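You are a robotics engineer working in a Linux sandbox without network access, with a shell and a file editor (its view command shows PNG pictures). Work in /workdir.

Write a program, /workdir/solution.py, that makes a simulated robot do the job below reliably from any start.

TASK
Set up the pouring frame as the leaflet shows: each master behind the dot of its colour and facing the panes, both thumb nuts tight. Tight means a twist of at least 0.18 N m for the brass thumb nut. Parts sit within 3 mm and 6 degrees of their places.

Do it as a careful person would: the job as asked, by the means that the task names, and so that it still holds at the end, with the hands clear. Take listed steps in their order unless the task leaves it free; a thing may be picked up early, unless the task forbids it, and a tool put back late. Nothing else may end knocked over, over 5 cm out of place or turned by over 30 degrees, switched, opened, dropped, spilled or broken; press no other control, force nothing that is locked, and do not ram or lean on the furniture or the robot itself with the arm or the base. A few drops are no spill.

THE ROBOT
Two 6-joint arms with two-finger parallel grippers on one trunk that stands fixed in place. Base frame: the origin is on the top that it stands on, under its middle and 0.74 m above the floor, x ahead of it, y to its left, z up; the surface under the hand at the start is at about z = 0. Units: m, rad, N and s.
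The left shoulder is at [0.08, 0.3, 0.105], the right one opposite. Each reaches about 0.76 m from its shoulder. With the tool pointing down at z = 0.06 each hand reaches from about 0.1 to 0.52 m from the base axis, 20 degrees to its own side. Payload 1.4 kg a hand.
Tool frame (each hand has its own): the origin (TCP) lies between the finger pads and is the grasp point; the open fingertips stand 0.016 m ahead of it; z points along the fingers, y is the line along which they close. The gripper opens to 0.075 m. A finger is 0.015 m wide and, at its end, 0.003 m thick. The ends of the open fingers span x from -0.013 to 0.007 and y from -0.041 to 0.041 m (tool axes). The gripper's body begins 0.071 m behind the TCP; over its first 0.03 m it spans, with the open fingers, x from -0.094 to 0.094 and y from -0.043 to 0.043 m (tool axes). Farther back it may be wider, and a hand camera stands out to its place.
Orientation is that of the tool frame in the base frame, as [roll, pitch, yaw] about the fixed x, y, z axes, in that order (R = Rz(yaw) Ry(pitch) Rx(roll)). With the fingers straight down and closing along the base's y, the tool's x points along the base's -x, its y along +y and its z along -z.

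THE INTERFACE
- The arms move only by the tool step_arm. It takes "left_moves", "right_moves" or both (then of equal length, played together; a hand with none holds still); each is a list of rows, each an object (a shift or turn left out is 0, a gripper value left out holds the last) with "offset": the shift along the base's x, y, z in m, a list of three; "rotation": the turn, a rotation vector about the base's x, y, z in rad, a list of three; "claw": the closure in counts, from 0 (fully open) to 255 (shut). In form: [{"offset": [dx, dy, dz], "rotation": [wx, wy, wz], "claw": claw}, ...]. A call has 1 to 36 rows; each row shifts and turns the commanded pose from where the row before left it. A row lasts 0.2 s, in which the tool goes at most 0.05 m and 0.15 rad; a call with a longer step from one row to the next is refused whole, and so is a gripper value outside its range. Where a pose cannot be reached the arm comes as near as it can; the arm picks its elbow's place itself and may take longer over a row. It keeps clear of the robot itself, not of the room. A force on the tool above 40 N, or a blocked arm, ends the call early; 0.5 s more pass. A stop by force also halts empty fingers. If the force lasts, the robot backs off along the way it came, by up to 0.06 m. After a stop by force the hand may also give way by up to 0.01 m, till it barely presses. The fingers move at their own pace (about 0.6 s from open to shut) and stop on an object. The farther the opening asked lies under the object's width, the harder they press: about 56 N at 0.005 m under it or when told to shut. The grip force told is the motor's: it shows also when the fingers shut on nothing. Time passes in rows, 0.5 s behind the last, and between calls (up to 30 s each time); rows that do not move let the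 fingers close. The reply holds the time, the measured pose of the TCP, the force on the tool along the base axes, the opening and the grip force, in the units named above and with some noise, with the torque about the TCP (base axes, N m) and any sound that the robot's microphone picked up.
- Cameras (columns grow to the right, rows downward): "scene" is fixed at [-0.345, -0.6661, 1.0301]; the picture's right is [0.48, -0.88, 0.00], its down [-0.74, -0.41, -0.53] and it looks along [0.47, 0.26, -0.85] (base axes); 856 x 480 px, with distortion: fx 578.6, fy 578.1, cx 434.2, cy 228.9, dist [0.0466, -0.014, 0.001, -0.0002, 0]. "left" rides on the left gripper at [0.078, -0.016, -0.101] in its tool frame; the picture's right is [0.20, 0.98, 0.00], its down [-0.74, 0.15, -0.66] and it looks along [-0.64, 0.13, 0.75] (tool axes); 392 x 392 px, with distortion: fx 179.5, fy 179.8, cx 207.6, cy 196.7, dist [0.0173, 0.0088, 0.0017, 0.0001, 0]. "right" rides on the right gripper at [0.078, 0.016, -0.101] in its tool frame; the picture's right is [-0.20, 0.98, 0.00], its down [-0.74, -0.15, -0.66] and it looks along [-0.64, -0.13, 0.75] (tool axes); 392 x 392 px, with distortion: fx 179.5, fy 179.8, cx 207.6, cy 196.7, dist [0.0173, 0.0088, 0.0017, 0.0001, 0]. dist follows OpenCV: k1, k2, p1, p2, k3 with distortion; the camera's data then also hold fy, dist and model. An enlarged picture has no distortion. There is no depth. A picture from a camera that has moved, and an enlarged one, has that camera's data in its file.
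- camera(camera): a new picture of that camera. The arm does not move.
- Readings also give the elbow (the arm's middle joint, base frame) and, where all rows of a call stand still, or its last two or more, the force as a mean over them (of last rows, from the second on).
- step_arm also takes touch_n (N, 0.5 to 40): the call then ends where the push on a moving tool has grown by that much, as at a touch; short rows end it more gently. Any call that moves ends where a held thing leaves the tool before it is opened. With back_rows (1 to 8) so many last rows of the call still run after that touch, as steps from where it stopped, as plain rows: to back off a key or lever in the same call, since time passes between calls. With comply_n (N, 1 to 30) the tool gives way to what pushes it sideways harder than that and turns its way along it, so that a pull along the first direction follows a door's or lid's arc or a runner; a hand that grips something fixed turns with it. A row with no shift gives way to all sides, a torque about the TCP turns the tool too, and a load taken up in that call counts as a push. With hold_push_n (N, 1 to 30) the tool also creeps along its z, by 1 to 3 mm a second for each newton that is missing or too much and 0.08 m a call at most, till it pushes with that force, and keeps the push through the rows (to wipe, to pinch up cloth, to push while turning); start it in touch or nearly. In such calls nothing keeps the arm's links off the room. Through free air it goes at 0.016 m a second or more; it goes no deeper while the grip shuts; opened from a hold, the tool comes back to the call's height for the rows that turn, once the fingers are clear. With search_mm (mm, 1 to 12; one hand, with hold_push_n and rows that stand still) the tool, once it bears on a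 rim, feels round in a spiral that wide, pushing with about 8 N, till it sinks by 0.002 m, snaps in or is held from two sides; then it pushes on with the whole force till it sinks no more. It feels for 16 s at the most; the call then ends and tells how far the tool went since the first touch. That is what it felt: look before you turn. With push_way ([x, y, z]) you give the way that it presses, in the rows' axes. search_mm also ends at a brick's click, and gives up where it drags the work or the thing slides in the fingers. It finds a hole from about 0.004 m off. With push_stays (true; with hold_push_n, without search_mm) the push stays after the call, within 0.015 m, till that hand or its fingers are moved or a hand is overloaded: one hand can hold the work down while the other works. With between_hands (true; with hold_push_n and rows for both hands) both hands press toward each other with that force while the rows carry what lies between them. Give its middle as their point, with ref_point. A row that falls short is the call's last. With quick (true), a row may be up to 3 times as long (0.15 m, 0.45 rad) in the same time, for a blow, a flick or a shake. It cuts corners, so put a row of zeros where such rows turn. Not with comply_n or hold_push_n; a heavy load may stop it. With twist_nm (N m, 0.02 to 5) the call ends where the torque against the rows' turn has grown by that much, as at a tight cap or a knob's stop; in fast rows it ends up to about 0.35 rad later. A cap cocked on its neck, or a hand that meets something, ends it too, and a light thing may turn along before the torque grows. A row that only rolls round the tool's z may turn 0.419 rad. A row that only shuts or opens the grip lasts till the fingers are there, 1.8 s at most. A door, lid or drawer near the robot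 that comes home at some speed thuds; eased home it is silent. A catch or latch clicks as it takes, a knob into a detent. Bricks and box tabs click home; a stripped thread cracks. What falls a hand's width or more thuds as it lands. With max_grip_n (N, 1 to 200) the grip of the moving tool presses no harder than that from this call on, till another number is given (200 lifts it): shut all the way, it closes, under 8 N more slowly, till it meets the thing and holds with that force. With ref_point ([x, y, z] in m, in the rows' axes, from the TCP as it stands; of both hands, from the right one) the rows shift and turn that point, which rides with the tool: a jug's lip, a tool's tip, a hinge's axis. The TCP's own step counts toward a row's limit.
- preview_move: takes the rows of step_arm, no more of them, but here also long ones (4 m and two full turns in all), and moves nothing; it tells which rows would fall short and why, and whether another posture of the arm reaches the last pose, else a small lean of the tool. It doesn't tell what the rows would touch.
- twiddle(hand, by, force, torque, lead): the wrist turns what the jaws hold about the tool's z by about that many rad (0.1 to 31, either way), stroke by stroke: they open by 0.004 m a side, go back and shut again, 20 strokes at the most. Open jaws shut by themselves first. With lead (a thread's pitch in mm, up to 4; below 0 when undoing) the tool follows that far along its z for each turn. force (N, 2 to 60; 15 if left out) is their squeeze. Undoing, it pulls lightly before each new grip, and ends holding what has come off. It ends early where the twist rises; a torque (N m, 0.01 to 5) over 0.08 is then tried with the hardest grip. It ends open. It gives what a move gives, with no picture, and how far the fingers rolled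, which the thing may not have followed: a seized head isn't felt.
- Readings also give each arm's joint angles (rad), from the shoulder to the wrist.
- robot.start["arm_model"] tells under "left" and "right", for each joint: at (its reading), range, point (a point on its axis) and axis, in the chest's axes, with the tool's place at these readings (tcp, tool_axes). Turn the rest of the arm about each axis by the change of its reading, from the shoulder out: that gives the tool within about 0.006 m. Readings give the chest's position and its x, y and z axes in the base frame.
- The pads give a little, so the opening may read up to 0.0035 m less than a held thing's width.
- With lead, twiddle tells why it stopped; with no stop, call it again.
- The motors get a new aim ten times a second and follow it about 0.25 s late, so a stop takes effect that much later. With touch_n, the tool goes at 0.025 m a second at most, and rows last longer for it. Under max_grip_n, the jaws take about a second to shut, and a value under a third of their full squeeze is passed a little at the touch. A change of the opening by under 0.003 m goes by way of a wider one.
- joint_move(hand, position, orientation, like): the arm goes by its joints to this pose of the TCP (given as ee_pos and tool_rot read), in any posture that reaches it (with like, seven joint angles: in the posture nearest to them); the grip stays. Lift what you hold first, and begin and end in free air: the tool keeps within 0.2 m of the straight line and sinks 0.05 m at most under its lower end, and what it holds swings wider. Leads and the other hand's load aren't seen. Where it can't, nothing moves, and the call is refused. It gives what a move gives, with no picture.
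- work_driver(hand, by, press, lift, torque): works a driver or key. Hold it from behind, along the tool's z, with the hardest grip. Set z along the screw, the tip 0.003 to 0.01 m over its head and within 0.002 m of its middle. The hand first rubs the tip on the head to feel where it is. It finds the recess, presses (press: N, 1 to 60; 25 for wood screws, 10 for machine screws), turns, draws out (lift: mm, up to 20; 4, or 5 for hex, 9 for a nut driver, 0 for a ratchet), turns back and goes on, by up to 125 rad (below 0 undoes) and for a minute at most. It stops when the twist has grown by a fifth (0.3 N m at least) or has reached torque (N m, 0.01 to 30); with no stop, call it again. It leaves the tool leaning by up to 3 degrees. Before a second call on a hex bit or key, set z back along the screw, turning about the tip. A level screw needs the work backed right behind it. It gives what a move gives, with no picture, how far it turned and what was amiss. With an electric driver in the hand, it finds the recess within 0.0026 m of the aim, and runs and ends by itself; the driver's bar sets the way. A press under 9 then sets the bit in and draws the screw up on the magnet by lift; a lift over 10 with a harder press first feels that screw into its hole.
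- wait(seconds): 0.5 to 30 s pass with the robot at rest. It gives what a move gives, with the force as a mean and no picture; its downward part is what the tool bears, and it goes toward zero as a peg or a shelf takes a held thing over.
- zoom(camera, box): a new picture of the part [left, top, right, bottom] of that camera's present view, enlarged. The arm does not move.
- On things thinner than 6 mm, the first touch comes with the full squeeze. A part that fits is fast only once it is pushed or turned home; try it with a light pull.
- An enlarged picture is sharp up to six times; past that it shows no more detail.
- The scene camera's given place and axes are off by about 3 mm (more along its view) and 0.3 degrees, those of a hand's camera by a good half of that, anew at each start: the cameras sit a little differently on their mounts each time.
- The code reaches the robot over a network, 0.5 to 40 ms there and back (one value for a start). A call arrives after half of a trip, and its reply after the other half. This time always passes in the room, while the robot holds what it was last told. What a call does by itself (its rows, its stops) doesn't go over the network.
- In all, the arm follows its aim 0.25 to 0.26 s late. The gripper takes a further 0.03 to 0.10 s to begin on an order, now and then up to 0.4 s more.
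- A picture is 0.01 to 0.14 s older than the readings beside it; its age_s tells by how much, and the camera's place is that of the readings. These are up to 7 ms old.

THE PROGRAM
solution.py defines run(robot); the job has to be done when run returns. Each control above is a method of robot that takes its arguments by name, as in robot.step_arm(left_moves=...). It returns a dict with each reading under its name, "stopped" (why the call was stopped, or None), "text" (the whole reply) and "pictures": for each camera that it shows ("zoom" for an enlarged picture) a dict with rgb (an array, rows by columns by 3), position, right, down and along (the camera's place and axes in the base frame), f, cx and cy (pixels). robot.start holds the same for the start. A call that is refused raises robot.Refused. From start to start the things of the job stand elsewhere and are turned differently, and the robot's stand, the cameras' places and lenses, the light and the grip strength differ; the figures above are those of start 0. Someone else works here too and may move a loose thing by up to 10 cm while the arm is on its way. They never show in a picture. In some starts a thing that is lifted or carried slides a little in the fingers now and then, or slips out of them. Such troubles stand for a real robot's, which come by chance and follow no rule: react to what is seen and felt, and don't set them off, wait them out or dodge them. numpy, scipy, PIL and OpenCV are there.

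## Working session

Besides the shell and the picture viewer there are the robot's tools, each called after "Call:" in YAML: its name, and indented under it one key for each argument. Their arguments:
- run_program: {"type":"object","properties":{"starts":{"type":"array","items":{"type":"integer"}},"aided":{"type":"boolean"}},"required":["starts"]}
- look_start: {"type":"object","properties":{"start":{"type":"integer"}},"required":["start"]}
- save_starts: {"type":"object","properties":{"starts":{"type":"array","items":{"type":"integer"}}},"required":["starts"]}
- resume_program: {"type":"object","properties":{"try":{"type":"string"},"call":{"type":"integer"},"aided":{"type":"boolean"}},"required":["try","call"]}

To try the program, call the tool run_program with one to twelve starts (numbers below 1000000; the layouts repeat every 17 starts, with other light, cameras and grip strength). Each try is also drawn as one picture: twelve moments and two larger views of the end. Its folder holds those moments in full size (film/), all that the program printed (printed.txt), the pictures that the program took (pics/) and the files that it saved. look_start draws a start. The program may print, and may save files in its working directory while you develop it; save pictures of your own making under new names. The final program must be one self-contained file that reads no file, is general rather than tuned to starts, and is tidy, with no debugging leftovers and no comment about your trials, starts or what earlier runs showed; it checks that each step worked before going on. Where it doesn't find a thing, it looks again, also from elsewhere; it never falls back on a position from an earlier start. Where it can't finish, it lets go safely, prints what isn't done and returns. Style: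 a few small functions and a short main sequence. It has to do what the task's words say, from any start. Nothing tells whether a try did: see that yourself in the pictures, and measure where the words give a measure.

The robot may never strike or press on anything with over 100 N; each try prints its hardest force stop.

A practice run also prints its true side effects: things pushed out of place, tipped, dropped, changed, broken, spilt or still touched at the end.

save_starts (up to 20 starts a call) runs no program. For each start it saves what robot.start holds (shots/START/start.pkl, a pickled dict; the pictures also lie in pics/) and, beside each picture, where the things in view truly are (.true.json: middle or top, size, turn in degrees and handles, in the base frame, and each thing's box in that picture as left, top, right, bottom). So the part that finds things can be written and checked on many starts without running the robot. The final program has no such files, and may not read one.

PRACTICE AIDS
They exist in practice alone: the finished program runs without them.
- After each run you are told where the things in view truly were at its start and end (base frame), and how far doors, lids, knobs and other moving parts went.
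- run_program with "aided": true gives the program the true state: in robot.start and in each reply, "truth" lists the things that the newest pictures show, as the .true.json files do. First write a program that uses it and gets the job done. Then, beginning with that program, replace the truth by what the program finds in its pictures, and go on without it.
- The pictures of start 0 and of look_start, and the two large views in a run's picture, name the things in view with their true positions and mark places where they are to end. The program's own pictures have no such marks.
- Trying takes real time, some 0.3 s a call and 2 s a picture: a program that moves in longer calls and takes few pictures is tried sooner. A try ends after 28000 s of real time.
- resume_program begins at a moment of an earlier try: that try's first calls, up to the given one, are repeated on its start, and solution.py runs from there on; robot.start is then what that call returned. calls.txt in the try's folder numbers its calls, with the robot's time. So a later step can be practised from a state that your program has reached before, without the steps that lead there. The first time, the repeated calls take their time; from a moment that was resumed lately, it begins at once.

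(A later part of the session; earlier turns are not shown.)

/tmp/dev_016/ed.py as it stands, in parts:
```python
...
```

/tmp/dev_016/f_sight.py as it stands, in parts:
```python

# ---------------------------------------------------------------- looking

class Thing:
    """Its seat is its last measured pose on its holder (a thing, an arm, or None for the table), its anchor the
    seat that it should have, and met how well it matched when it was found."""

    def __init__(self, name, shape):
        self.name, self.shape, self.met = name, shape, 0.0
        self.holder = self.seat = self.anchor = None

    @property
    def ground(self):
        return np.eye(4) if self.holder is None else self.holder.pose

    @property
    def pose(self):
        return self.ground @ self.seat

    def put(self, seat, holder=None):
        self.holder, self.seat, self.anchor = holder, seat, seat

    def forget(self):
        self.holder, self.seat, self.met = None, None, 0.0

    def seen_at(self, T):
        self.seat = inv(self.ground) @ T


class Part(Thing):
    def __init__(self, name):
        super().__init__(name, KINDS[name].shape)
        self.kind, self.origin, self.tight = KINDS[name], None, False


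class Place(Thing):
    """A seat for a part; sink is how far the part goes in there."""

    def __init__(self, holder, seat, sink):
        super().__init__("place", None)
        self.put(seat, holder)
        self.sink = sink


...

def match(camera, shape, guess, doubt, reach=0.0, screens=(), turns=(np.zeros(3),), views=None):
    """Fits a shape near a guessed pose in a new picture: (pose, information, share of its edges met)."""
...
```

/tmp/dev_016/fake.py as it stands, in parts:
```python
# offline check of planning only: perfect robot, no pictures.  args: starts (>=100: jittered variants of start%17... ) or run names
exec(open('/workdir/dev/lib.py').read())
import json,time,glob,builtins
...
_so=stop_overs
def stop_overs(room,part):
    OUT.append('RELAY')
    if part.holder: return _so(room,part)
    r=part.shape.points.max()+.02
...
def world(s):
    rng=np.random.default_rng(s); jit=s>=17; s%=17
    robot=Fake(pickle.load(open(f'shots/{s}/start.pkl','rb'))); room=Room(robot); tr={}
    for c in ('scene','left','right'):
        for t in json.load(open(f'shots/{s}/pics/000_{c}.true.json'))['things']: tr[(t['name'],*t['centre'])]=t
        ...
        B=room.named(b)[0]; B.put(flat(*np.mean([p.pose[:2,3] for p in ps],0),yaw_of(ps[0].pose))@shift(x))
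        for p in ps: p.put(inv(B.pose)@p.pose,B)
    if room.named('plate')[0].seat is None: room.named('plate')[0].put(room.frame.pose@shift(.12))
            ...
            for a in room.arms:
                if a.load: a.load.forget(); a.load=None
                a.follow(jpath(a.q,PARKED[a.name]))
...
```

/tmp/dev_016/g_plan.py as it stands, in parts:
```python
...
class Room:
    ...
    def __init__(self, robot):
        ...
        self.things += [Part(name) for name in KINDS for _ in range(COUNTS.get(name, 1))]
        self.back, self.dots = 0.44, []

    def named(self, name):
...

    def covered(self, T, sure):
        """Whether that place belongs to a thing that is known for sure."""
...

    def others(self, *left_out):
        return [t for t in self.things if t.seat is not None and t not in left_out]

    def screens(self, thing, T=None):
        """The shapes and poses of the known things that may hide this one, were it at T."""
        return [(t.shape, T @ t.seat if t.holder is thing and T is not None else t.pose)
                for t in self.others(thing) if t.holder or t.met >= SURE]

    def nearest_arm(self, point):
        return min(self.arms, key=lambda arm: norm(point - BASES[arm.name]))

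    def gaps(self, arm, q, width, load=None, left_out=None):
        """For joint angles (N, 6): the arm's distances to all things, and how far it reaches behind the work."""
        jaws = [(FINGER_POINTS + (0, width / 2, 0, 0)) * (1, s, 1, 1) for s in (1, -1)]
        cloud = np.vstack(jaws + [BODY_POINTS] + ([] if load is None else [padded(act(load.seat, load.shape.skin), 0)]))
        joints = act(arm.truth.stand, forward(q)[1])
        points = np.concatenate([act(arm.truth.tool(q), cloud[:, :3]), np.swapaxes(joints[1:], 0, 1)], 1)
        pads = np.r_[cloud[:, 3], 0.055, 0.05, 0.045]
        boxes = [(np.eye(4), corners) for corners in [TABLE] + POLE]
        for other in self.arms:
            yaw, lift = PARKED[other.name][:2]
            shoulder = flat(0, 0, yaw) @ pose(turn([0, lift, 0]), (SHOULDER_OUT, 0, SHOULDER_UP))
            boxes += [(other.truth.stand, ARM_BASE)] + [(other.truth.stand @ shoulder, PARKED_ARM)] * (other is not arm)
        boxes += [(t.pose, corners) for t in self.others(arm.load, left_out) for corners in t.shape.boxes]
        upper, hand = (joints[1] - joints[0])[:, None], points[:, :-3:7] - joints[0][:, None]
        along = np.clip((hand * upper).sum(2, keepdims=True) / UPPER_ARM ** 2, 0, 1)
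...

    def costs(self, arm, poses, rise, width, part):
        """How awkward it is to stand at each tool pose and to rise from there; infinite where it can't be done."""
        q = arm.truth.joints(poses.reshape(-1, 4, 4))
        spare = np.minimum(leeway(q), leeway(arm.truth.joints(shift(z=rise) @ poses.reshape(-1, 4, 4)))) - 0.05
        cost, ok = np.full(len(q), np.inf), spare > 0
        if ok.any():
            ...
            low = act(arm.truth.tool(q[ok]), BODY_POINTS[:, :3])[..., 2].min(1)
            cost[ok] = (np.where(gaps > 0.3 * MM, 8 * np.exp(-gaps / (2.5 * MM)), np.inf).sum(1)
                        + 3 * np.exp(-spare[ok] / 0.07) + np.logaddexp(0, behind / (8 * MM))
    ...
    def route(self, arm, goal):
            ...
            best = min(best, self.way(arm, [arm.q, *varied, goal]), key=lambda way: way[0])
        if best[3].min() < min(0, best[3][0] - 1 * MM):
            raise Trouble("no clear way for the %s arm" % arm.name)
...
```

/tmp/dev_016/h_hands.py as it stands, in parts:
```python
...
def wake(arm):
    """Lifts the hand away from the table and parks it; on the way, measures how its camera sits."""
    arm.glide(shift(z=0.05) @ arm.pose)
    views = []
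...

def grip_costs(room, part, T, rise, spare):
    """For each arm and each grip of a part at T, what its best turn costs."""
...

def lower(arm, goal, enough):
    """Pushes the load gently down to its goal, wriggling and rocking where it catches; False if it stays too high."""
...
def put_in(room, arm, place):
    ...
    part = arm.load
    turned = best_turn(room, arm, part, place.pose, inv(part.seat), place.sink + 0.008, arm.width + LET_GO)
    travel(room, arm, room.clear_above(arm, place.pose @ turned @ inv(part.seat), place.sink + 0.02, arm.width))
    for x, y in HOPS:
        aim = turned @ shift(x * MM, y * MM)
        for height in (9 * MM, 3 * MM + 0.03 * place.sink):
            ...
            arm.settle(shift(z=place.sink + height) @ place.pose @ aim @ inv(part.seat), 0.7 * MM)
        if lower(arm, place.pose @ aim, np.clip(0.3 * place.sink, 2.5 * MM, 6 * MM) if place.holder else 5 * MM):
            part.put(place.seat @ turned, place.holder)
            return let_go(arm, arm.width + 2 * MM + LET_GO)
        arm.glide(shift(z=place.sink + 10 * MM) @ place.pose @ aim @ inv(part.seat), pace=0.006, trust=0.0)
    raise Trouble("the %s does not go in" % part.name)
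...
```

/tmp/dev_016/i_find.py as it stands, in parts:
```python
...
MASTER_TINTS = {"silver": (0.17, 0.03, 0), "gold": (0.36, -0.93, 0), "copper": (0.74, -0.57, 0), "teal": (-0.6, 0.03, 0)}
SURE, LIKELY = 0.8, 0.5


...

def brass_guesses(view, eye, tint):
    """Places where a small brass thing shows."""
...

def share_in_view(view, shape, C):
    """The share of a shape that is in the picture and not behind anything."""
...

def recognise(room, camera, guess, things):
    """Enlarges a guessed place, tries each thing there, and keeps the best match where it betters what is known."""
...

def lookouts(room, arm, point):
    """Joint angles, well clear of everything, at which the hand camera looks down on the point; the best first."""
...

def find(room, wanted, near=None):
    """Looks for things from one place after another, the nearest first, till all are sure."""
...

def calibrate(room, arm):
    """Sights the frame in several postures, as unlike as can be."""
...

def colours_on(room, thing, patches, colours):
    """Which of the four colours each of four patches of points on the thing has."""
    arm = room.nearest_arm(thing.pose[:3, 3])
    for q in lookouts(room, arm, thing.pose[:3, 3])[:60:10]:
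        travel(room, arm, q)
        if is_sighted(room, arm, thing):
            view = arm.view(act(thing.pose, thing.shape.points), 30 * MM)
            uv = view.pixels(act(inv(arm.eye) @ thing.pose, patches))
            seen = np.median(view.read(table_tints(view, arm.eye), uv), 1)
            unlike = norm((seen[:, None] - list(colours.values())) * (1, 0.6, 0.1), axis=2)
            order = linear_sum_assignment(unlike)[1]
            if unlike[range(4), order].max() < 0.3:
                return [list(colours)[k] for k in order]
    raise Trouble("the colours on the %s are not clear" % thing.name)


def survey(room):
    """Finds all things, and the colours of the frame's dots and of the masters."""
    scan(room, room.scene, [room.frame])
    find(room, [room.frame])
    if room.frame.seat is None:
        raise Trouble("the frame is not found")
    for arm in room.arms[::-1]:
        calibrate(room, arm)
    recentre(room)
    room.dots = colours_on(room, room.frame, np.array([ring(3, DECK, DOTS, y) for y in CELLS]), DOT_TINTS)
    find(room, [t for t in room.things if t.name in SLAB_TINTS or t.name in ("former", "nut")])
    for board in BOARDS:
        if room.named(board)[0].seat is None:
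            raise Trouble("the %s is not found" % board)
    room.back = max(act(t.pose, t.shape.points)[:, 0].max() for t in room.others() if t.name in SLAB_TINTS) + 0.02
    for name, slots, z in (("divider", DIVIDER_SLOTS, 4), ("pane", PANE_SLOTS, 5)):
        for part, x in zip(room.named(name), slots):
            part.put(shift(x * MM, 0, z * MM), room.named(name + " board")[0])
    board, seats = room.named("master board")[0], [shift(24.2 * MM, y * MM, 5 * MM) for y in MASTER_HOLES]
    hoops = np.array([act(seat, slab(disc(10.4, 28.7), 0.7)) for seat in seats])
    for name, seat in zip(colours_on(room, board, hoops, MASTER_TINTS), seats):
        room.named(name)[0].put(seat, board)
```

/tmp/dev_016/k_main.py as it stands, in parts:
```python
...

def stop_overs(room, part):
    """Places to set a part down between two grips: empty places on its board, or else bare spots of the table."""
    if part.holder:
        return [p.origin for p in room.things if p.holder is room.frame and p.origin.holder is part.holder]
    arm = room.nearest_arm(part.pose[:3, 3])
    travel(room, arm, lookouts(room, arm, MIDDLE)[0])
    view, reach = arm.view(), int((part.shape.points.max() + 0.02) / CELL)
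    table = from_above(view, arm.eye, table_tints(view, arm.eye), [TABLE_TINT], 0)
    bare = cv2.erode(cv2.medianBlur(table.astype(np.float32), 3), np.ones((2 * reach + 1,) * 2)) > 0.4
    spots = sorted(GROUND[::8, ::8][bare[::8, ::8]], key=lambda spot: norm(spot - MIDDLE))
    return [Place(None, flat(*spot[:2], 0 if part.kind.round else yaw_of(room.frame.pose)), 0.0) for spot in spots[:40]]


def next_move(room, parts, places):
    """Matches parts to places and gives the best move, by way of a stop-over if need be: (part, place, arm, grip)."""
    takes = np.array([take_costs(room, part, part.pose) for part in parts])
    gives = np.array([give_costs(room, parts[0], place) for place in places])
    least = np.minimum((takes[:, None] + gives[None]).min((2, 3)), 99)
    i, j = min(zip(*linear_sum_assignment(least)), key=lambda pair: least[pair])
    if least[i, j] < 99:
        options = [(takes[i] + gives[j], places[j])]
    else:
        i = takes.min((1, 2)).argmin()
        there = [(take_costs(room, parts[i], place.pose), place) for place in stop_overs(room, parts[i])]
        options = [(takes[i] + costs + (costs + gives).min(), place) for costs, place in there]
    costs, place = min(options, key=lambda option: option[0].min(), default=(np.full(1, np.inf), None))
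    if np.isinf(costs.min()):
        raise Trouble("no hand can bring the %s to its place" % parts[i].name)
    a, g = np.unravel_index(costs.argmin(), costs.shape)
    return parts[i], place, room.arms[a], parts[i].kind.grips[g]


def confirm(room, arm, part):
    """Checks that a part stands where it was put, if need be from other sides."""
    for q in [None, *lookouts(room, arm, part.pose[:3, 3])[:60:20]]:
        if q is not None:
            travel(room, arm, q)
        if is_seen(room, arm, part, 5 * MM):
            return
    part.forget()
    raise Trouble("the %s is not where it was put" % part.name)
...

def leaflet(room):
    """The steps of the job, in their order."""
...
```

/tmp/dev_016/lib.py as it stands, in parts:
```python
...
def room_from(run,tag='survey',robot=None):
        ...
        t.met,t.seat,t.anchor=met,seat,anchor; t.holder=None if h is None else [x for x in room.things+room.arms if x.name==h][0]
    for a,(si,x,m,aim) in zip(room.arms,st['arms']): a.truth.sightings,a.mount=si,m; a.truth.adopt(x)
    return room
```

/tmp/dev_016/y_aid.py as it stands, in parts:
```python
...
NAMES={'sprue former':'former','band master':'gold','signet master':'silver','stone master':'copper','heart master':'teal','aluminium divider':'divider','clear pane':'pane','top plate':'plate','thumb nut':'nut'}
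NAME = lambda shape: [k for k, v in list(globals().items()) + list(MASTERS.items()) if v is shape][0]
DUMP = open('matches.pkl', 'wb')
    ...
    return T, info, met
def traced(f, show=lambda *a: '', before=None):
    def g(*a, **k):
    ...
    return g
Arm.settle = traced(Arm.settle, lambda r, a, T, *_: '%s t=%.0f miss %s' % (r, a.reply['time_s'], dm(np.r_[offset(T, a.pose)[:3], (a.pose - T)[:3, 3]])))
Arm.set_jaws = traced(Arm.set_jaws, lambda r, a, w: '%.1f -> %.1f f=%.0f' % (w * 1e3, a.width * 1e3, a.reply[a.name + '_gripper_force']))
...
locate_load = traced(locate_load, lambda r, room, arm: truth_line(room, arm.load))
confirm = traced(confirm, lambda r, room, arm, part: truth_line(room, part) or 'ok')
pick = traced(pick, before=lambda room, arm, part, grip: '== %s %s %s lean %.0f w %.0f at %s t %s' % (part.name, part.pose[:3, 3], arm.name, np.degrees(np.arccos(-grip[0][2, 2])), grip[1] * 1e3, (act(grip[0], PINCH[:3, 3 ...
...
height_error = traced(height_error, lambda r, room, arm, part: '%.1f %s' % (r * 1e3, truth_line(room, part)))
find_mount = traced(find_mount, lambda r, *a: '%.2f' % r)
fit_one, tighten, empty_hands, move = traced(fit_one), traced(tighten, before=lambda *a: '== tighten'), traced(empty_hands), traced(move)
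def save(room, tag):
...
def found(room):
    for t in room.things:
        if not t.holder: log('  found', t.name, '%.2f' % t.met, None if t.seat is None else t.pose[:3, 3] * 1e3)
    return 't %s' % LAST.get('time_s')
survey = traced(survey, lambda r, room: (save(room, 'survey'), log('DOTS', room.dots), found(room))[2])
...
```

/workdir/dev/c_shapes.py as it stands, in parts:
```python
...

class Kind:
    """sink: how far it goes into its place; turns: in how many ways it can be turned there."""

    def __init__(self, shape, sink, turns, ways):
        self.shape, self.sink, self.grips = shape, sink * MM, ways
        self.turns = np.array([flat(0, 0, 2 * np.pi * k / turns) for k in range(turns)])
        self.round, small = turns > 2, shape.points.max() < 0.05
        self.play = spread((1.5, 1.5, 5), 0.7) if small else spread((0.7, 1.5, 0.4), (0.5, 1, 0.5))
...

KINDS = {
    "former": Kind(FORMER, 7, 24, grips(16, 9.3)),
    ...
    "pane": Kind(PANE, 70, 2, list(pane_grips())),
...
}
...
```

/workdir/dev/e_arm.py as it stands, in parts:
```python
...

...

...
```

```bash
cd /workdir/dev; python3 - <<'E'
from ed import sub
# ---- shapes
sub('c_shapes','''    """sink: how far it goes into its place; turns: in how many ways it can be turned there."""

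    def __init__(self, shape, sink, turns, ways):
        self.shape, self.sink, self.grips = shape, sink * MM, ways
        self.turns = np.array([flat(0, 0, 2 * np.pi * k / turns) for k in range(turns)])
        self.round, small = turns > 2, shape.points.max() < 0.05
        self.play = spread((1.5, 1.5, 5), 0.7) if small else spread((0.7, 1.5, 0.4), (0.5, 1, 0.5))
''','''    """sink: how far it goes into its place; turns: in how many ways it can be turned there; rests: the tilts at which
    it can lie on the table; waist: where along its axis it is taken when it has fallen over."""

    def __init__(self, shape, sink, turns, ways, rests=(), waist=0.0):
        self.shape, self.sink, self.grips, self.rests, self.waist = shape, sink * MM, ways, rests, UP * waist * MM
        self.turns = np.array([flat(0, 0, 2 * np.pi * k / turns) for k in range(turns)])
        self.round, small = turns > 2, shape.points.max() < 0.05
        # A round part can be taken a little askew: it comes straight between the pads.
        sways = swung(np.eye(4), self.waist, (1, 0, 0), (0, -15, 15) if self.round else (0,))
        self.approaches = np.vstack([self.turns @ sway for sway in sways])
        self.play = (spread((1.5, 1.5, 5), 0.7) if self.round else spread((3, 3, 5), 0.5) if small
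                     else spread((0.7, 1.5, 0.4), (0.5, 1, 0.5)))
''')
sub('c_shapes','''grips(16, 9.3)),''','''grips(16, 9.3, lean=45), (0, 90, 50), 16),''')
sub('c_shapes','''grips(9, 27, "x", 45) + grips(23, 23, cost=1)),''','''grips(9, 27, "x", 45) + grips(23, 23, cost=1), (90,), 28.7),''')
sub('c_shapes','''grips(11, 28, "x", 45) + grips(23, 23, cost=1)),''','''grips(11, 28, "x", 45) + grips(23, 23, cost=1), (90,), 28.7),''')
sub('c_shapes','''+ grips(22, 23)),''','''+ grips(22, 23), (85,), 28.7),''')
sub('c_shapes','''+ grips(26, 27, cost=1)),''','''+ grips(26, 27, cost=1), (90,), 32.3),''')
sub('c_shapes','''lean=45, cost=8)),''','''lean=45, cost=8), (90,), 70),''')
sub('c_shapes','''places=(-25, 0, 25))),''','''places=(-25, 0, 25)), (0,)),''')
sub('c_shapes','''grips(26, 4)),''','''grips(26, 4), (0, 90, 50), 11),''')
sub('c_shapes','''class Kind:''','''def fallen_grips(kind, T, floors):
    """Ways to hold a part that has fallen over: across its waist, with a corner of the pads where it lies low."""
    waist, across = act(T, kind.waist), unit(np.cross(UP, T[:3, 2]))
    girth = kind.shape.skin[np.abs((kind.shape.skin - kind.waist)[:, 2]) < 4 * MM]
    width, heading = np.ptp(act(T, girth) @ across), np.arctan2(-across[0], across[1])
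    for floor, yaw, a in itertools.product(floors, (heading, heading + np.pi), np.arange(-45, 38, 7.5) * DEG):
        lack = max(0, 1 - (waist[2] - floor - 0.8 * MM) / ((4.5 * np.cos(a) + 6 * abs(np.sin(a))) * MM))
        pad = PINCH @ shift(-6 * MM * np.sign(a) * lack, 0, 4.5 * MM * lack)
        if lack < 0.85:
            yield inv(T) @ flat(*waist[:2], yaw, waist[2]) @ pose(turn([0, np.pi + a, 0])) @ inv(pad), width, 6 * lack


class Kind:''')
# ---- arm
sub('e_arm','''        if self.load and self.width < 1.5 * MM:
            raise Trouble("the %s slipped out of the fingers" % self.load.name)
''','''        if self.load and (self.width < 1.5 * MM or "left the tool" in (self.reply["stopped"] or "")):
            part, self.load = self.load, None
            part.lose()
            raise Trouble("the %s slipped out of the fingers" % part.name)
''')
sub('e_arm','''        for _ in range(6):
            self.glide(T, trust=0.6 if norm(offset(self.aim, self.read)[3:]) < 3 * MM else 1.0)
''','''        first = 0.6 if norm(offset(self.aim, self.read)[3:]) < 3 * MM else 1.0
        for trust in (first, 0.7, 0.6, 0.5, 0.5, 0.4, 0.4, 0.4, 0.3, 0.3):
            self.glide(T, trust=trust)
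''')
sub('e_arm','''as far as that is known."""

''','''as far as that is known."""

    known = sure = True

''')
# ---- plan
sub('g_plan','''        self.back, self.dots = 0.44, []
''','''        for name, slots, z in (("divider", DIVIDER_SLOTS, 4), ("pane", PANE_SLOTS, 5)):
            for part, x in zip(self.named(name), slots):
                part.lodge(shift(x * MM, 0, z * MM), self.named(name + " board")[0])
        self.back, self.dots, self.green = 0.44, [], 0.0
''')
s=open('g_plan.py').read()
a=s.index('    def covered('); b=s.index('    def nearest_arm(')
s=s[:a]+'''    def others(self, *left_out):
        return [t for t in self.things if t.known and t not in left_out]

    def is_free(self, place):
        return not any(t.holder is place.holder and norm((t.anchor - place.seat)[:3, 3]) < MM for t in self.others())

    def slabs_under(self, point, margin):
        """Those of the frame, the boards and the loose plate that lie at that place."""
        return [t for t in self.others() if t.name in SLAB_TINTS and t.holder is None
                and (np.abs(act(inv(t.pose), point))[:2] < t.shape.points.max(0)[:2] + margin).all()]

    def floors(self, point):
        """The heights on which something may lie at that place."""
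        return [0.0] + [t.shape.solids[0].points[:, 2].max() for t in self.slabs_under(point, 8 * MM)]

    def riders(self, thing):
        """The dividers or panes that stand in a board; they count to its outline."""
        return [t for t in self.things if t.holder is thing and thing.name == t.name + " board"]

    def screens(self, thing, T=None):
        """The shapes and poses of the known things that may hide this one, were it at T."""
        return [(t.shape, T @ t.seat if t.holder is thing and T is not None else t.pose)
                for t in self.others(thing, *self.riders(thing)) if t.sure or t.holder is thing]

'''+s[b:]
open('g_plan.py','w').write(s)
sub('g_plan','''    def costs(self, arm, poses, rise, width, part):
        """How awkward it is to stand at each tool pose and to rise from there; infinite where it can't be done."""''',
'''    def costs(self, arm, poses, rise, width, part, margin=2 * MM):
        """How awkward it is to stand at each tool pose and to rise from there; infinite where the margin is lacking."""''')
sub('g_plan','''np.full(len(q), np.inf), spare > 0''','''np.full(len(q), np.inf), spare > 20 * margin - 0.04''')
sub('g_plan','''np.where(gaps > 0.3 * MM,''','''np.where(gaps > margin - 1.7 * MM,''')
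sub('g_plan','''min(0, best[3][0] - 1 * MM):''','''min(0, best[3][0] - 1 * MM, best[3][-1] - 1 * MM):''')

# ---- sight
s=open('f_sight.py').read()
a=s.index('class Place(Thing)'); b=s.index('def match(')
s='''

# ---------------------------------------------------------------- looking

SURE, LIKELY, SEEN = 0.8, 0.68, 0.55


class Thing:
    """Its seat is its last measured pose on its holder (a thing, an arm, or None for the table), its anchor the
    seat that it should have, met how well it matched when it was found, and near where it was lost from view."""

    def __init__(self, name, shape):
        self.name, self.shape, self.met = name, shape, 0.0
        self.holder = self.seat = self.anchor = self.near = None

    @property
    def known(self):
        return self.seat is not None and (self.holder is None or self.holder.known)

    @property
    def sure(self):
        return self.holder.sure if self.holder else self.met >= SURE

    @property
    def ground(self):
        return np.eye(4) if self.holder is None else self.holder.pose

    @property
    def pose(self):
        return self.ground @ self.seat

    def put(self, seat, holder=None):
        self.holder, self.seat, self.anchor = holder, seat, seat

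    def seen_at(self, T):
        self.seat = inv(self.ground) @ T

    def mistrust(self):
        self.near, self.met = act(self.pose, self.shape.middle) * (1, 1, 0), 0.0

    def lose(self):
        self.mistrust()
        self.put(None)


class Part(Thing):
    """home: its place on a board, if it has one; haunts: the places into which it may have slid when it is lost."""

    def __init__(self, name):
        super().__init__(name, KINDS[name].shape)
        self.kind, self.home, self.haunts, self.slack, self.tight = KINDS[name], None, [], None, False

    @property
    def fallen(self):
        return self.holder is None and tilt_of(self.seat) > 20 * DEG

    @property
    def approaches(self):
        return np.eye(4)[None] if self.fallen else self.kind.approaches

    def lodge(self, seat, board):
        self.home = Place(board, seat, 11 * MM)
        self.put(seat, board)


'''+s[a:b]+'''def lying_doubt(shape, T, degrees, millimetres):
    """Covariance of a pose on the table, from the doubts in roll, tilt and heading and in the place of its middle."""
    degrees = (0.7, 0.7, degrees) if tilt_of(T) < 20 * DEG else (1, 1.5 * degrees, 2 * degrees)
    return seen_from(pose(turn(UP * yaw_of(T)), act(T, shape.middle)), T, spread(degrees, (millimetres, millimetres, 1.2)))


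def match(camera, shape, guesses, doubt, reach=0.0, screens=(), views=None):
    """Fits a shape near the best of the guessed poses in a new picture: (pose, information, share of its edges met)."""
    eye = camera.eye
    views = [v for v in views or [camera.view(act(guesses[0], shape.points), reach + 4 * MM)] if v]
    if not views:
        return guesses[0], np.zeros((6, 6)), 0.0
    for view in views:
        view.screens = [(s, inv(eye) @ T, 1 * MM) for s, T in camera.screens() + list(screens)]
    starts = [inv(eye) @ guess for guess in guesses]
    expected, C = slide_into_place(views[0], shape, starts, reach, doubt) if reach else starts[:1] * 2
    fits = [fit_edges(views, shape, C, expected, doubt)]
    if reach and 0.4 < fits[0][2] < 0.9:
        C = slide_into_place(views[0], shape, [fits[0][0]], 0.7 * reach, doubt)[1]
        fits.append(fit_edges(views, shape, C, expected, doubt))
    C, info, met = max(fits, key=lambda fit: fit[2])
    return eye @ C, info, met


def find_mount(arm, views):
    """Finds how the camera sits on the hand from the outline of the open fingers."""
    C, doubt = inv(MOUNTS[arm.name]), seen_from(MOUNTS[arm.name], np.eye(4), spread(0.15, 1.7))
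    slid = slide_into_place(views[0], OPEN_FINGERS, [C], 5 * MM, doubt)[1]
    C, _, met = fit_edges(views, OPEN_FINGERS, slid, C, doubt)
    if met > 0.5:
        arm.mount = inv(C)


def is_sighted(room, arm, thing):
    """Measures the frame or a board from this hand. As they lie flat and stay put, that also teaches the arm its errors."""
    astray = spread((0, 0, 0.15), (1, 1, 0)) if thing is room.frame else spread((0, 0, 1.5), (7, 7, 0))
    doubt = seen_from(arm.pose, thing.anchor, arm.doubt) + astray
    sizes = np.sqrt(np.diag(doubt))
    swings = np.array((0,) if sizes[2] < DEG else (0, -0.75, 0.75, -1.5, 1.5)) * sizes[2] / DEG
    T, info, met = match(arm, thing.shape.joined(room.riders(thing)), swung(thing.anchor, thing.anchor[:3, 3], UP, swings),
                         doubt, 2.5 * sizes[3:].max(), room.screens(thing))
    if met > SEEN:
        C = inv(arm.eye) @ T
        tool = thing.anchor @ inv(C) @ inv(arm.mount)
        arm.truth.learn(arm.q, tool, seen_from(thing.anchor, tool, inv(info + inv(spread(20, 100))) + astray))
        thing.seen_at(arm.eye @ C)
    if met > SURE and thing is not room.frame:
        thing.anchor, thing.met = level(thing.pose), met
    return met > SEEN


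def sight(room, arm, thing):
    if not is_sighted(room, arm, thing):
        thing.mistrust()
        raise Trouble("the %s is not where it was seen" % thing.name)


def is_seen(room, arm, part, reach):
    """Measures a part where it should be; False where it is not seen there."""
    if part.holder and not is_sighted(room, arm, part.holder):
        return False
    guess, doubt = part.ground @ part.anchor, part.kind.play
    if part.holder:
        reach = 4 * MM * (part.name in MASTERS)
    else:
        doubt = lying_doubt(part.shape, guess, 3, reach / MM)
    T, _, met = match(arm, part.shape, [guess], doubt, reach, room.screens(part))
    if met > SEEN:
        part.seen_at(T)
        if part.holder is None:
            part.anchor = T if part.fallen else level(T, guess[2, 3])
    return met > SEEN


def locate(room, arm, part, reach):
    """Measures a part that is to be picked. On a board, the board tells its place and the grip tells if it is there."""
    if part.holder:
        sight(room, arm, part.holder)
        part.seat = part.anchor
    elif not is_seen(room, arm, part, reach):
        part.lose()
        raise Trouble("the %s is not where it was seen" % part.name)


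def locate_load(room, arm):
    """Measures how the part sits between the fingers; where it fits poorly, searches for how it has slid."""
    part = arm.load
    guess, pinch, screens = arm.pose @ part.anchor, arm.pose @ PINCH, room.screens(part)
    views = [arm.view(act(guess, part.shape.points), 8 * MM)]
    T, _, met = match(arm, part.shape, [guess], seen_from(pinch, guess, part.slack), 0, screens, views)
    if met < 0.75:
        doubt = seen_from(pinch, guess, spread((0.7, 6, 0.5), (5, 0.4, 5)) + part.slack)
        swings = swung(guess, pinch[:3, 3], pinch[:3, 1], (0, -4, 4, -8, 8, -13, 13))
        slid, _, better = match(arm, part.shape, swings, doubt, 10 * MM, screens, views)
        if better > max(met + 0.12, 0.6):
            T, met, part.anchor = slid, better, inv(arm.pose) @ slid
    if met > 0.45:
        part.seen_at(T)


def height_error(room, arm, part):
    """How far a part on the frame is seen above where it should be."""
    guess = part.ground @ part.anchor
    T, _, met = match(arm, part.shape, [guess], spread(1, (0.5, 0.5, 3)), 6 * MM, room.screens(part))
    return (T - guess)[2, 3] if met > 0.5 else np.inf
'''
open('f_sight.py','w').write(s)

# ---- hands
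s=open('h_hands.py').read()
a=s.index('def grip_costs('); b=s.index('def lower(')
s=s[:a]+'''def turn_costs(room, arm, part, T, turns, tools, *needs):
    """What each turn of each tool pose on a part at T costs; one that is askew costs more."""
    return room.costs(arm, T @ turns[:, None] @ tools, *needs, part=part) + 100 * (1 - turns[:, 2, 2:3])


def grip_costs(room, part, T, turns, ways, rise, spare):
    """For each arm and each grip of a part at T, what its best turn costs."""
    tools, widths, own = (np.array(column) for column in zip(*ways))
    costs = np.zeros((len(room.arms), len(tools)))
    for (k, arm), width in itertools.product(enumerate(room.arms), set(widths)):
        alike = widths == width
        costs[k, alike] = turn_costs(room, arm, part, T, turns, tools[alike], rise, width + spare, 2 * MM).min(0)
    return costs + own / 2


def take_costs(room, part, T, turns, ways):
    return grip_costs(room, part, T, turns, ways, 0.025, JAW_ROOM)


def give_costs(room, part, place, ways):
    return grip_costs(room, part, place.pose, part.kind.turns, ways, place.sink + 0.008, LET_GO)


def best_turn(room, arm, part, T, turns, tool, rise, width):
    costs = turn_costs(room, arm, part, T, turns, tool, rise, width, 0.0)
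    if np.isinf(costs.min()):
        raise Trouble("there is no room for the hand at the %s" % part.name)
    return turns[costs.argmin()]


def pick(room, arm, part, grip):
    held, width, _ = grip
    opening = width + JAW_ROOM
    tool = best_turn(room, arm, part, part.pose, part.approaches, held, 0.025, opening) @ held
    over = act(part.pose, part.shape.points)[:, 2].max() - act(part.pose @ tool, (0, 0, 16 * MM))[2] + 8 * MM
    arm.set_jaws(opening)
    travel(room, arm, room.clear_above(arm, part.pose @ tool, over + 0.025, opening))
    for reach in (20 * MM, 5 * MM):
        locate(room, arm, part, reach)
        arm.settle(shift(z=over) @ part.pose @ tool)
    part.haunts = [Place(part.holder, part.anchor, 11 * MM if part.holder else 0.0)]
    arrived = arm.settle(shift(z=-1 * MM * part.fallen) @ part.pose @ tool)
    slide = offset(arm.pose @ PINCH, part.pose @ tool @ PINCH) * (0, 1, 0, 1, 0, 1)
    if not (arrived and arm.shut_on(width)):
        let_go(arm, opening)
        part.lose()
        raise Trouble("the fingers missed the %s" % part.name)
    arm.load, part.slack = part, part.kind.slack + spread(2, 0.5) * part.fallen
    part.put(nudge(PINCH, slide) @ inv(held @ PINCH), arm)
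    arm.glide(shift(z=16 * MM) @ arm.pose, pace=0.006)
    arm.follow(room.clear_above(arm, arm.pose, 0.01, arm.width), pace=0.02)
    locate_load(room, arm)


'''+s[b:]
open('h_hands.py','w').write(s)
sub('h_hands','''def turn_costs(room, arm, part, T, turns, tools, *needs):''','''def turn_costs(room, arm, part, T, turns, tools, rise, width, margin):''')
sub('h_hands','''tools, *needs, part=part)''','''tools, rise, width, part, margin)''')
sub('h_hands','''arm.glide(shift(z=0.05) @ arm.pose)''','''arm.glide(shift(z=0.03) @ arm.pose)''')
sub('h_hands','''best_turn(room, arm, part, place.pose, inv(part.seat), place.sink + 0.008, arm.width + LET_GO)''','''best_turn(room, arm, part, place.pose, part.kind.turns, inv(part.seat), place.sink + 0.008, arm.width + LET_GO)''')
sub('h_hands','''    for x, y in HOPS:
''','''    part.haunts = [part.haunts[0], place]
    for x, y in HOPS:
''')
sub('h_hands','''np.clip(0.3 * place.sink, 2.5 * MM, 6 * MM) if place.holder else 5 * MM):
            part.put(place.seat @ turned, place.holder)
''','''min(0.5 * place.sink, 6 * MM) if place.holder else 5 * MM):
            part.put(place.seat @ turned, place.holder)
''')
sub('h_hands','''part.put(place.seat @ turned, place.holder)
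''','''part.put(place.seat @ turned, place.holder)
            part.haunts, part.met = [], SURE
''')
E
```

```text
(no output)
```

```bash
cd /workdir/dev; python3 - <<'E'
from ed import sub
sub('g_plan','''[:3, 3]) < MM for t''','''[:3, 3]) < 3 * MM for t''')
sub('g_plan','''        self.back, self.dots, self.green''','''        for name, y in zip(MASTERS, MASTER_HOLES):
            self.named(name)[0].lodge(shift(24.2 * MM, y * MM, 5 * MM), self.named("master board")[0])
        self.back, self.dots, self.green''')
sub('i_find','SURE, LIKELY = 0.8, 0.5\n','')
s=open('i_find.py').read()
a=s.index('def brass_guesses('); b=s.index('def share_in_view(')
s=s[:a]+'''def shows_colour_of(name, tint):
    """Which pixels have about the colour of that part."""
    red, blue, light = np.moveaxis(tint, -1, 0)
    if name in ("silver", "divider"):
        return (red > 0.07) & (blue > -0.05) & (blue < 0.35) & (light > -0.8)
    if name == "teal":
        return (red < -0.3) & (blue < 0.3)
    if name == "copper":
        return (red > 0.5) & (blue < -0.3)
    return (blue < -0.4) & (red > 0.05) & (red < -0.9 * blue)


def part_guesses(room, view, eye, tint, part):
    """Places where a small patch of the part's colour shows on the table or the plate; for a lost part, on any slab."""
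    patches = cv2.dilate(shows_colour_of(part.name, tint).astype(np.uint8), np.ones((3, 3)))
    _, _, stats, centres = cv2.connectedComponentsWithStats(patches)
    green, guesses = from_above(view, eye, tint, [TABLE_TINT], 0) > 0.9, []
    taken = [act(t.pose, t.shape.middle) - eye[:3, 3] for t in room.others() if t.sure and t.name not in (*SLAB_TINTS, "pane")]
    for ray, area in zip(view.rays(centres[1:]) @ eye[:3, :3].T, stats[1:, 4]):
        depth = (8 * MM - eye[2, 3]) / min(ray[2], -0.01)
        spot = eye[:3, 3] + ray * depth
        if not 8 * MM < np.sqrt(area) * depth / view.f < 55 * MM or any(norm(np.cross(t, unit(ray))) < 12 * MM for t in taken):
            continue
        if part.near is None and any(t.name != "plate" for t in room.slabs_under(spot, 0)):
            continue
        if room.slabs_under(spot, 30 * MM) or green[norm(GROUND - spot, axis=2) < 40 * MM].sum() > 250:
            guesses += [flat(*(spot + ray * floor / ray[2])[:2], 0, floor) for floor in room.floors(spot)]
    return sorted(guesses, key=lambda guess: norm(guess[:3, 3] - (MIDDLE if part.near is None else part.near)))[:12]


def is_on_table(room, T):
    """Whether that place lies within the outline of the large green patches seen so far."""
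    green = cv2.morphologyEx((room.green > 0).astype(np.uint8), cv2.MORPH_OPEN, np.ones((7, 7)))
    patches = cv2.findContours(green, cv2.RETR_EXTERNAL, cv2.CHAIN_APPROX_SIMPLE)[0]
    large = [patch for patch in patches if cv2.contourArea(patch) * CELL ** 2 > 0.025]
    i, j = (T[:2, 3] - GROUND[0, 0, :2]) / CELL
    return bool(large) and cv2.pointPolygonTest(cv2.convexHull(np.vstack(large)), (j, i), False) > 0


'''+s[b:]
a=s.index('def recognise('); b=s.index('def lookouts(')
s=s[:a]+'''def stances(thing, guess):
    """The ways in which a thing may lie at a guessed place, each as a list of poses turned about the vertical."""
    spot = guess[:3, 3]
    if thing.name in SLAB_TINTS:
        return [swung(guess, spot, UP, half + np.array([0, -2.5, 2.5, -5, 5])) for half in (0, 180)]
    return [swung(thing.shape.resting(*spot, tilt), spot, UP, range(0, 360, 12) if tilt else [0]) for tilt in thing.kind.rests]


def recognise(room, camera, guess, things):
    """Enlarges a guessed place, tries each thing there, upright first, and takes note of the best match."""
    ways = sorted([(thing, starts) for thing in things for starts in stances(thing, guess)], key=lambda way: len(way[1]))
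    view, tries = camera.view(np.vstack([act(T, thing.shape.points) for thing, starts in ways for T in starts]), 15 * MM), []
    for thing, starts in ways if view else ():
        upright = tilt_of(starts[0]) < 20 * DEG
        if upright or max((met for met, _, _ in tries), default=0) < SURE:
            doubt = lying_doubt(thing.shape, starts[0], 4, 8) + seen_from(camera.pose, starts[0], camera.doubt) / 2
            shape, screens = thing.shape.joined(room.riders(thing)), room.screens(thing, starts[0])
            T, _, met = match(camera, shape, starts, doubt, 15 * MM, screens, [view])
            met *= min(1, 1.25 * share_in_view(view, thing.shape, inv(camera.eye) @ T))
            tries.append((met, thing.name, level(T, guess[2, 3]) if upright else T))
    if tries:
        take_note(room, *max(tries, key=lambda attempt: attempt[0]))


def take_note(room, met, name, T):
    """Keeps a match where it betters what is known; two boards can't be in one place."""
    rivals = [t for t in room.named(name) if t.holder is None]
    close = [t for t in room.others() if norm((t.pose - T)[:2, 3]) < (55 if name in BOARDS else 15) * MM]
    thing = min([t for t in rivals if t in close] or rivals, key=lambda t: t.met)
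    clashes = [t for t in close if t is not thing and t.holder is None and (t.name in BOARDS) == (name in BOARDS) and t.name != "plate"]
    if met > max(thing.met, LIKELY, *(t.met for t in clashes)):
        for other in clashes:
            other.lose()
        thing.put(T)
        thing.met = met


def scan(room, camera, wanted):
    """Searches one wide picture for the wanted things that are not yet sure."""
    view, eye = camera.view(), camera.eye
    tint = table_tints(view, eye)
    room.green += (from_above(view, eye, tint, [TABLE_TINT], 0) > 0.9) - from_above(view, eye, tint, [WOOD], 0).round()
    for thing in [t for t in wanted if t.name in SLAB_TINTS and not t.sure]:
        for guess in slab_guesses(view, eye, tint, thing):
            taken = any(t.met > 0.9 and t.name != "plate" for t in room.slabs_under(guess[:3, 3], 5 * MM))
            if not taken and (thing is room.frame or is_on_table(room, guess)):
                recognise(room, camera, guess, [thing])
    parts = list({t.name: t for t in wanted if t.name not in SLAB_TINTS and not t.sure}.values())
    for guess in part_guesses(room, view, eye, tint, parts[0]) if parts else ():
        if not all(t.sure for t in wanted) and is_on_table(room, guess):
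            recognise(room, camera, guess, parts)


'''+s[b:]
a=s.index('def find('); b=s.index('def calibrate(')
s=s[:a]+'''def find(room, wanted):
    """Looks for things from one place after another, first near where they were lost, till all are sure."""
    near = wanted[0].near
    spots = SURVEY if near is None else sorted(SURVEY + [near], key=lambda spot: norm(spot - near))
    for rank, spot in itertools.product((0, 25), spots):
        if all(t.met >= (LIKELY if rank else SURE) for t in wanted):
            break
        arm = room.nearest_arm(spot)
        for q in lookouts(room, arm, spot)[rank:rank + 1]:
            travel(room, arm, q)
            scan(room, arm, wanted)
        if rank:
            scan(room, room.scene, wanted)


def is_seen_from_above(room, arm, part):
    """Looks from up to three sides whether a part is where it should be."""
    for q in lookouts(room, arm, part.pose[:3, 3])[:60:20]:
        travel(room, arm, q)
        if is_seen(room, arm, part, 5 * MM):
            return True
    return False


def is_in_a_haunt(room, part):
    """Looks whether a lost part has stayed in, or slid into, a place on its board or on the frame."""
    while part.haunts:
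        place = part.haunts.pop()
        if place.holder:
            part.put(place.seat, place.holder)
            if is_seen_from_above(room, room.nearest_arm(part.pose[:3, 3]), part):
                return True
            part.put(None)
    return False


def look_again(room):
    """Finds anew the frame and the boards that are in doubt, and the parts that are lost."""
    for thing in room.things:
        if thing.holder is None and thing.met < LIKELY:
            if not isinstance(thing, Part) or not is_in_a_haunt(room, thing) and thing.kind.rests:
                find(room, [thing])


'''+s[b:]
a=s.index('def colours_on(')
s=s[:a]+'''def colours_on(room, thing, patches, colours):
    """Which of the four colours each of four patches on the thing has; turns the thing about where only that fits."""
    arm = room.nearest_arm(thing.pose[:3, 3])
    for q in lookouts(room, arm, thing.pose[:3, 3])[:60:10]:
        travel(room, arm, q)
        view = is_sighted(room, arm, thing) and arm.view(act(thing.pose, thing.shape.points), 30 * MM)
        for half in (np.eye(4), flat(0, 0, np.pi)) if view else ():
            uv = view.pixels(act(inv(arm.eye) @ thing.pose @ half, patches))
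            seen = np.median(view.read(table_tints(view, arm.eye), uv), 1)
            unlike = norm((seen[:, None] - list(colours.values())) * (1, 0.6, 0.1), axis=2)
            order = linear_sum_assignment(unlike)[1]
            if unlike[range(4), order].max() < 0.3:
                thing.put(thing.anchor @ half)
                return [list(colours)[k] for k in order]
    thing.mistrust()
    raise Trouble("the colours on the %s are not clear" % thing.name)


def get_bearings(room):
    """Finds the frame, and measures the arms and the fixed camera against it."""
    scan(room, room.scene, [room.frame])
    find(room, [room.frame])
    if not room.frame.known:
        raise Trouble("the frame is not found")
    for arm in room.arms[::-1]:
        calibrate(room, arm)
    recentre(room)
    T, _, met = match(room.scene, FRAME, [room.frame.anchor], spread((0.3, 0.3, 1), (10, 10, 0.5)), 25 * MM)
    if met > LIKELY:
        room.scene.wide.T = room.frame.anchor @ inv(level(T)) @ room.scene.pose


def survey(room):
    """Finds the other things, and the colours of the frame's dots and of the masters."""
    find(room, [t for t in room.things if t.holder is None])
    for board in BOARDS:
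        if not room.named(board)[0].known:
            raise Trouble("the %s is not found" % board)
    room.back = max(act(t.pose, t.shape.points)[:, 0].max() for t in room.others() if t.name in SLAB_TINTS) + 0.02
    room.dots = colours_on(room, room.frame, np.array([ring(3, DECK, DOTS, y) for y in CELLS]), DOT_TINTS)
    board, seats = room.named("master board")[0], [room.named(name)[0].seat for name in MASTERS]
    hoops = np.array([act(seat, slab(disc(10.4, 28.7), 0.7)) for seat in seats])
    for name, seat in zip(colours_on(room, board, hoops, MASTER_TINTS), seats):
        room.named(name)[0].lodge(seat, board)
'''
open('i_find.py','w').write(s)

s=open('k_main.py').read()
a=s.index('def stop_overs('); b=s.index('def leaflet(')
s=s[:a]+'''def stop_overs(room, part):
    """Places to set a part down between two grips: empty places on its board, or else bare spots of the table."""
    if part.home:
        homes = [t.home for t in room.things if isinstance(t, Part) and t.home and t.home.holder is part.home.holder]
        return [home for home in homes if room.is_free(home)]
    arm = room.nearest_arm(part.pose[:3, 3])
    travel(room, arm, lookouts(room, arm, MIDDLE)[0])
    view, reach = arm.view(), int((part.shape.points.max() + 0.02) / CELL)
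    table = from_above(view, arm.eye, table_tints(view, arm.eye), [TABLE_TINT], 0)
    bare = cv2.erode(cv2.medianBlur(table.astype(np.float32), 3), np.ones((2 * reach + 1,) * 2)) > 0.4
    spots = sorted(GROUND[::8, ::8][bare[::8, ::8]], key=lambda spot: norm(spot - MIDDLE))
    return [Place(None, flat(*spot[:2], 0 if part.kind.round else yaw_of(room.frame.pose)), 0.0) for spot in spots[:120]]


def detours(room, part, ways, takes, places):
    """The stop-overs from which the part can go on to one of the places, each with the costs of the grips to it."""
    kind = part.kind
    onward = np.min([give_costs(room, part, place, kind.grips) for place in places], 0)
    for stop in stop_overs(room, part):
        costs = takes + give_costs(room, part, stop, ways)
        if np.isfinite(costs.min()):
            costs += (take_costs(room, part, stop.pose, kind.turns, kind.grips) + onward).min()
        if np.isfinite(costs.min()):
            yield costs, stop


def next_move(room, parts, places):
    """Matches parts to places, a fallen part first, and gives the best move: (part, place, arm, grip)."""
    parts = [part for part in parts if part.fallen][:1] or parts
    first = parts[0]
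    ways = list(fallen_grips(first.kind, first.pose, room.floors(first.pose[:3, 3]))) if first.fallen else first.kind.grips
    takes = np.array([take_costs(room, part, part.pose, part.approaches, ways) for part in parts])
    gives = np.array([give_costs(room, first, place, ways) for place in places])
    least = np.minimum((takes[:, None] + gives[None]).min((2, 3)), 99)
    i, j = min(zip(*linear_sum_assignment(least)), key=lambda pair: least[pair])
    costs, place = takes[i] + gives[j], places[j]
    if np.isinf(costs.min()):
        i = takes.min((1, 2)).argmin()
        options = list(itertools.islice(detours(room, parts[i], ways, takes[i], places), 20))
        if not options:
            raise Trouble("no hand can bring the %s to its place" % first.name)
        costs, place = min(options, key=lambda option: option[0].min())
    a, g = np.unravel_index(costs.argmin(), costs.shape)
    return parts[i], place, room.arms[a], ways[g]


def confirm(room, arm, part):
    """Checks that a part stands where it was put."""
    if not (is_seen(room, arm, part, 5 * MM) or is_seen_from_above(room, arm, part)):
        part.lose()
        raise Trouble("the %s is not where it was put" % part.name)


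def fit_one(room, name, places):
    """Moves one part to a free place, or to a stop-over; a master that then leans is set anew."""
    places = [place for place in places if room.is_free(place)]
    parts = [part for part in room.named(name) if part.known and part.holder is not room.frame]
    if not places:
        return
    if not parts:
        raise Trouble("a %s is not found" % name)
    part, place, arm, grip = next_move(room, parts, places)
    for _ in range(3):
        pick(room, arm, part, grip)
        put_in(room, arm, place)
        confirm(room, arm, part)
        if name not in MASTERS or tilt_of(part.seat) < 3.5 * DEG:
            break
        part.anchor = part.seat


def empty_hands(room):
    """Lifts the hands clear, and takes what they still hold back to where it came from."""
    for arm in room.arms:
        arm.follow(room.clear_above(arm, arm.pose, 0.0, arm.width), pace=0.008, trust=0.0)
        if arm.load:
            put_in(room, arm, arm.load.haunts[0])


def persist(room, step, *args):
    """Does a step; after a trouble, empties the hands, looks again for what is in doubt, and tries anew."""
    for attempt in range(ATTEMPTS):
        try:
            if attempt:
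                empty_hands(room)
                look_again(room)
            return step(room, *args)
        except Trouble as trouble:
            if attempt == ATTEMPTS - 1:
                raise
            print("Trying again, as %s." % trouble)


def fit(room, name, seats):
    places = [Place(room.frame, seat, KINDS[name].sink) for seat in seats]
    for _ in range(4 * len(places)):
        persist(room, fit_one, name, places)
        if not any(room.is_free(place) for place in places):
            return
    raise Trouble("a %s is not in its place" % name)


'''+s[b:]
s=s.replace('''the job

def stop_overs''','''the job

ATTEMPTS = 6


def stop_overs''').replace('''        survey(room)
''','''        get_bearings(room)
        persist(room, survey)
''')
open('k_main.py','w').write(s)
E
cd /workdir; python3 - <<'E'
import re
s=open('dev/y_aid.py').read()
a=s.index('NAME = lambda'); b=s.index('def traced(')
s=s[:a]+'''NAME = lambda shape: [k for k, v in list(globals().items()) + list(MASTERS.items()) if isinstance(v, Shape) and v.lines is shape.lines][0]
DUMP = open('matches.pkl', 'wb')
_match, NPIC, LAST, ROOM = match, [0], {}, []
def match(camera, shape, guesses, doubt, reach=0.0, screens=(), views=None):
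    views = views or [camera.view(act(guesses[0], shape.points), reach + 4 * MM)]
    T, info, met = _match(camera, shape, guesses, doubt, reach, screens, views)
    name = NAME(shape)
    NPIC[0] += 1
    log('   #%d' % NPIC[0], camera.name, name, 'met %.2f' % met, dm(offset(guesses[0], T)).round(1) if len(guesses) < 9 else 'tilt %.0f' % (tilt_of(T) / DEG), 'at', (act(T, shape.middle) * 1e3).round())
    if views[0]: pickle.dump((name, cv2.imencode('.png', views[0].rgb)[1], views[0].f, views[0].centre, camera.eye, np.array(guesses), doubt, reach, [b.points for b in shape.solids], [(NAME(a), b) for a, b, _ in views[0].screens], T, met), DUMP); DUMP.flush()
    if views[0]: cv2.imwrite('m%03d.jpg' % NPIC[0], overlay(views[0], shape, inv(camera.eye) @ T))
    return T, info, met
'''+s[b:]
s=s.replace("""Arm.settle = traced(Arm.settle, lambda r, a, T, *_: '%s t=%.0f miss %s' % (r, a.reply['time_s'], dm(np.r_[offset(T, a.pose)[:3], (a.pose - T)[:3, 3]])))""",
"""_glide, MISSES = Arm.glide, []
def glide(self, T, *a, **k):
    r = _glide(self, T, *a, **k); MISSES.append('%+.1f' % ((self.pose - T)[2, 3] * 1e3)); return r
Arm.glide, _settle = glide, Arm.settle
def settle(self, *a): MISSES.clear(); return _settle(self, *a)
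Arm.settle = traced(settle, lambda r, a, T, *_: '%s t=%.0f miss %s dz %s' % (r, a.reply['time_s'], dm(np.r_[offset(T, a.pose)[:3], (a.pose - T)[:3, 3]]).round(1), ' '.join(MISSES)))""")
s=s.replace("find_mount = traced(find_mount, lambda r, *a: '%.2f' % r)\n","")
s=s.replace("truth_line(room, part) or 'ok')","(truth_line(room, part) or part.name + ' ok') + ' mytilt %.1f' % (tilt_of(part.seat) / DEG))")
s=s.replace("""        if not t.holder: log('  found', t.name, '%.2f' % t.met, None if t.seat is None else t.pose[:3, 3] * 1e3)""","""        if not t.holder: log('  found', t.name, '%.2f' % t.met, None if t.seat is None else ((act(t.pose, t.shape.middle) * 1e3).round(), round(tilt_of(t.pose) / DEG)))""")
open('dev/y_aid.py','w').write(s)
s=open('dev/fake.py').read()
s=s.replace("    if part.holder: return _so(room,part)","    if part.home: return _so(room,part)").replace("[:40]]","[:120]]")
s=s.replace("room=Room(robot); tr={}","room=Room(robot); tr={}\n    for p in room.things: p.put(None)").replace("for p in ps: p.put(inv(B.pose)@p.pose,B)","for p in ps: p.lodge(inv(B.pose)@p.pose,B)").replace("a.load.forget()","a.load.lose()")
open('dev/fake.py','w').write(s)
s=open('dev/lib.py').read()
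s=s.replace("    for a,(si,x,m,aim)","    for t in room.things:\n        if t.holder and 'board' in t.holder.name: t.home=Place(t.holder,t.anchor,.011)\n    for a,(si,x,m,aim)")
open('dev/lib.py','w').write(s)
E
(timeout 500 python3 dev/fake.py 0 016_start33 016_start19 & timeout 500 python3 dev/fake.py 16 016_start20 2; wait) 2>&1 | cut -c1-420
```

```text
0 fo:R0 fo:R14 fo:R14 fo:R37 si:R0 go:R7 co:R7 te:R0 di:R15 di:R15 di:R7 pa:R29! pa:R22! pl:R7 nu:R15 nu:R15 R0x13 61s
16 fo:R15 fo:L14 fo:R29 fo:L14 si:L7 go:L7 co:L7 te:R7 di:L7 di:L7 di:L0 pa:R22 pa:L37! pl:L7 nu:L15 nu:L22 L7x13 L0x13 79s
Traceback (most recent call last):
  File "/workdir/dev/fake.py", line 71, in <module>
    if '_' in s: room=room_from(s,robot=Fake); robot=room.scene.robot
                      ~~~~~~~~~^^^^^^^^^^^^^^
  File "<string>", line 18, in room_from
FileNotFoundError: [Errno 2] No such file or directory: '/workdir/runs/016_start20/state_survey.pkl'
016_start33 fo:L14 fo:L14 fo:R29 fo:R14 si:L7 go:L7 co:L7 te:L29 di:R37 di:L45 di:R45 pa:R22 pa:R22 pl:L7 nu:L15 nu:L15 [other 2 @56/58] L7x13 L0x13 60s
016_start19 fo:L0 fo:L14 fo:L14 fo:L0 si:L29 go:L7 co:R29 te:R15 di:L15 di:L15 di:L7 pa:R29 pa:L29! pl:L15 nu:L15 nu:R22 L0x13 L7x12 50s
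```

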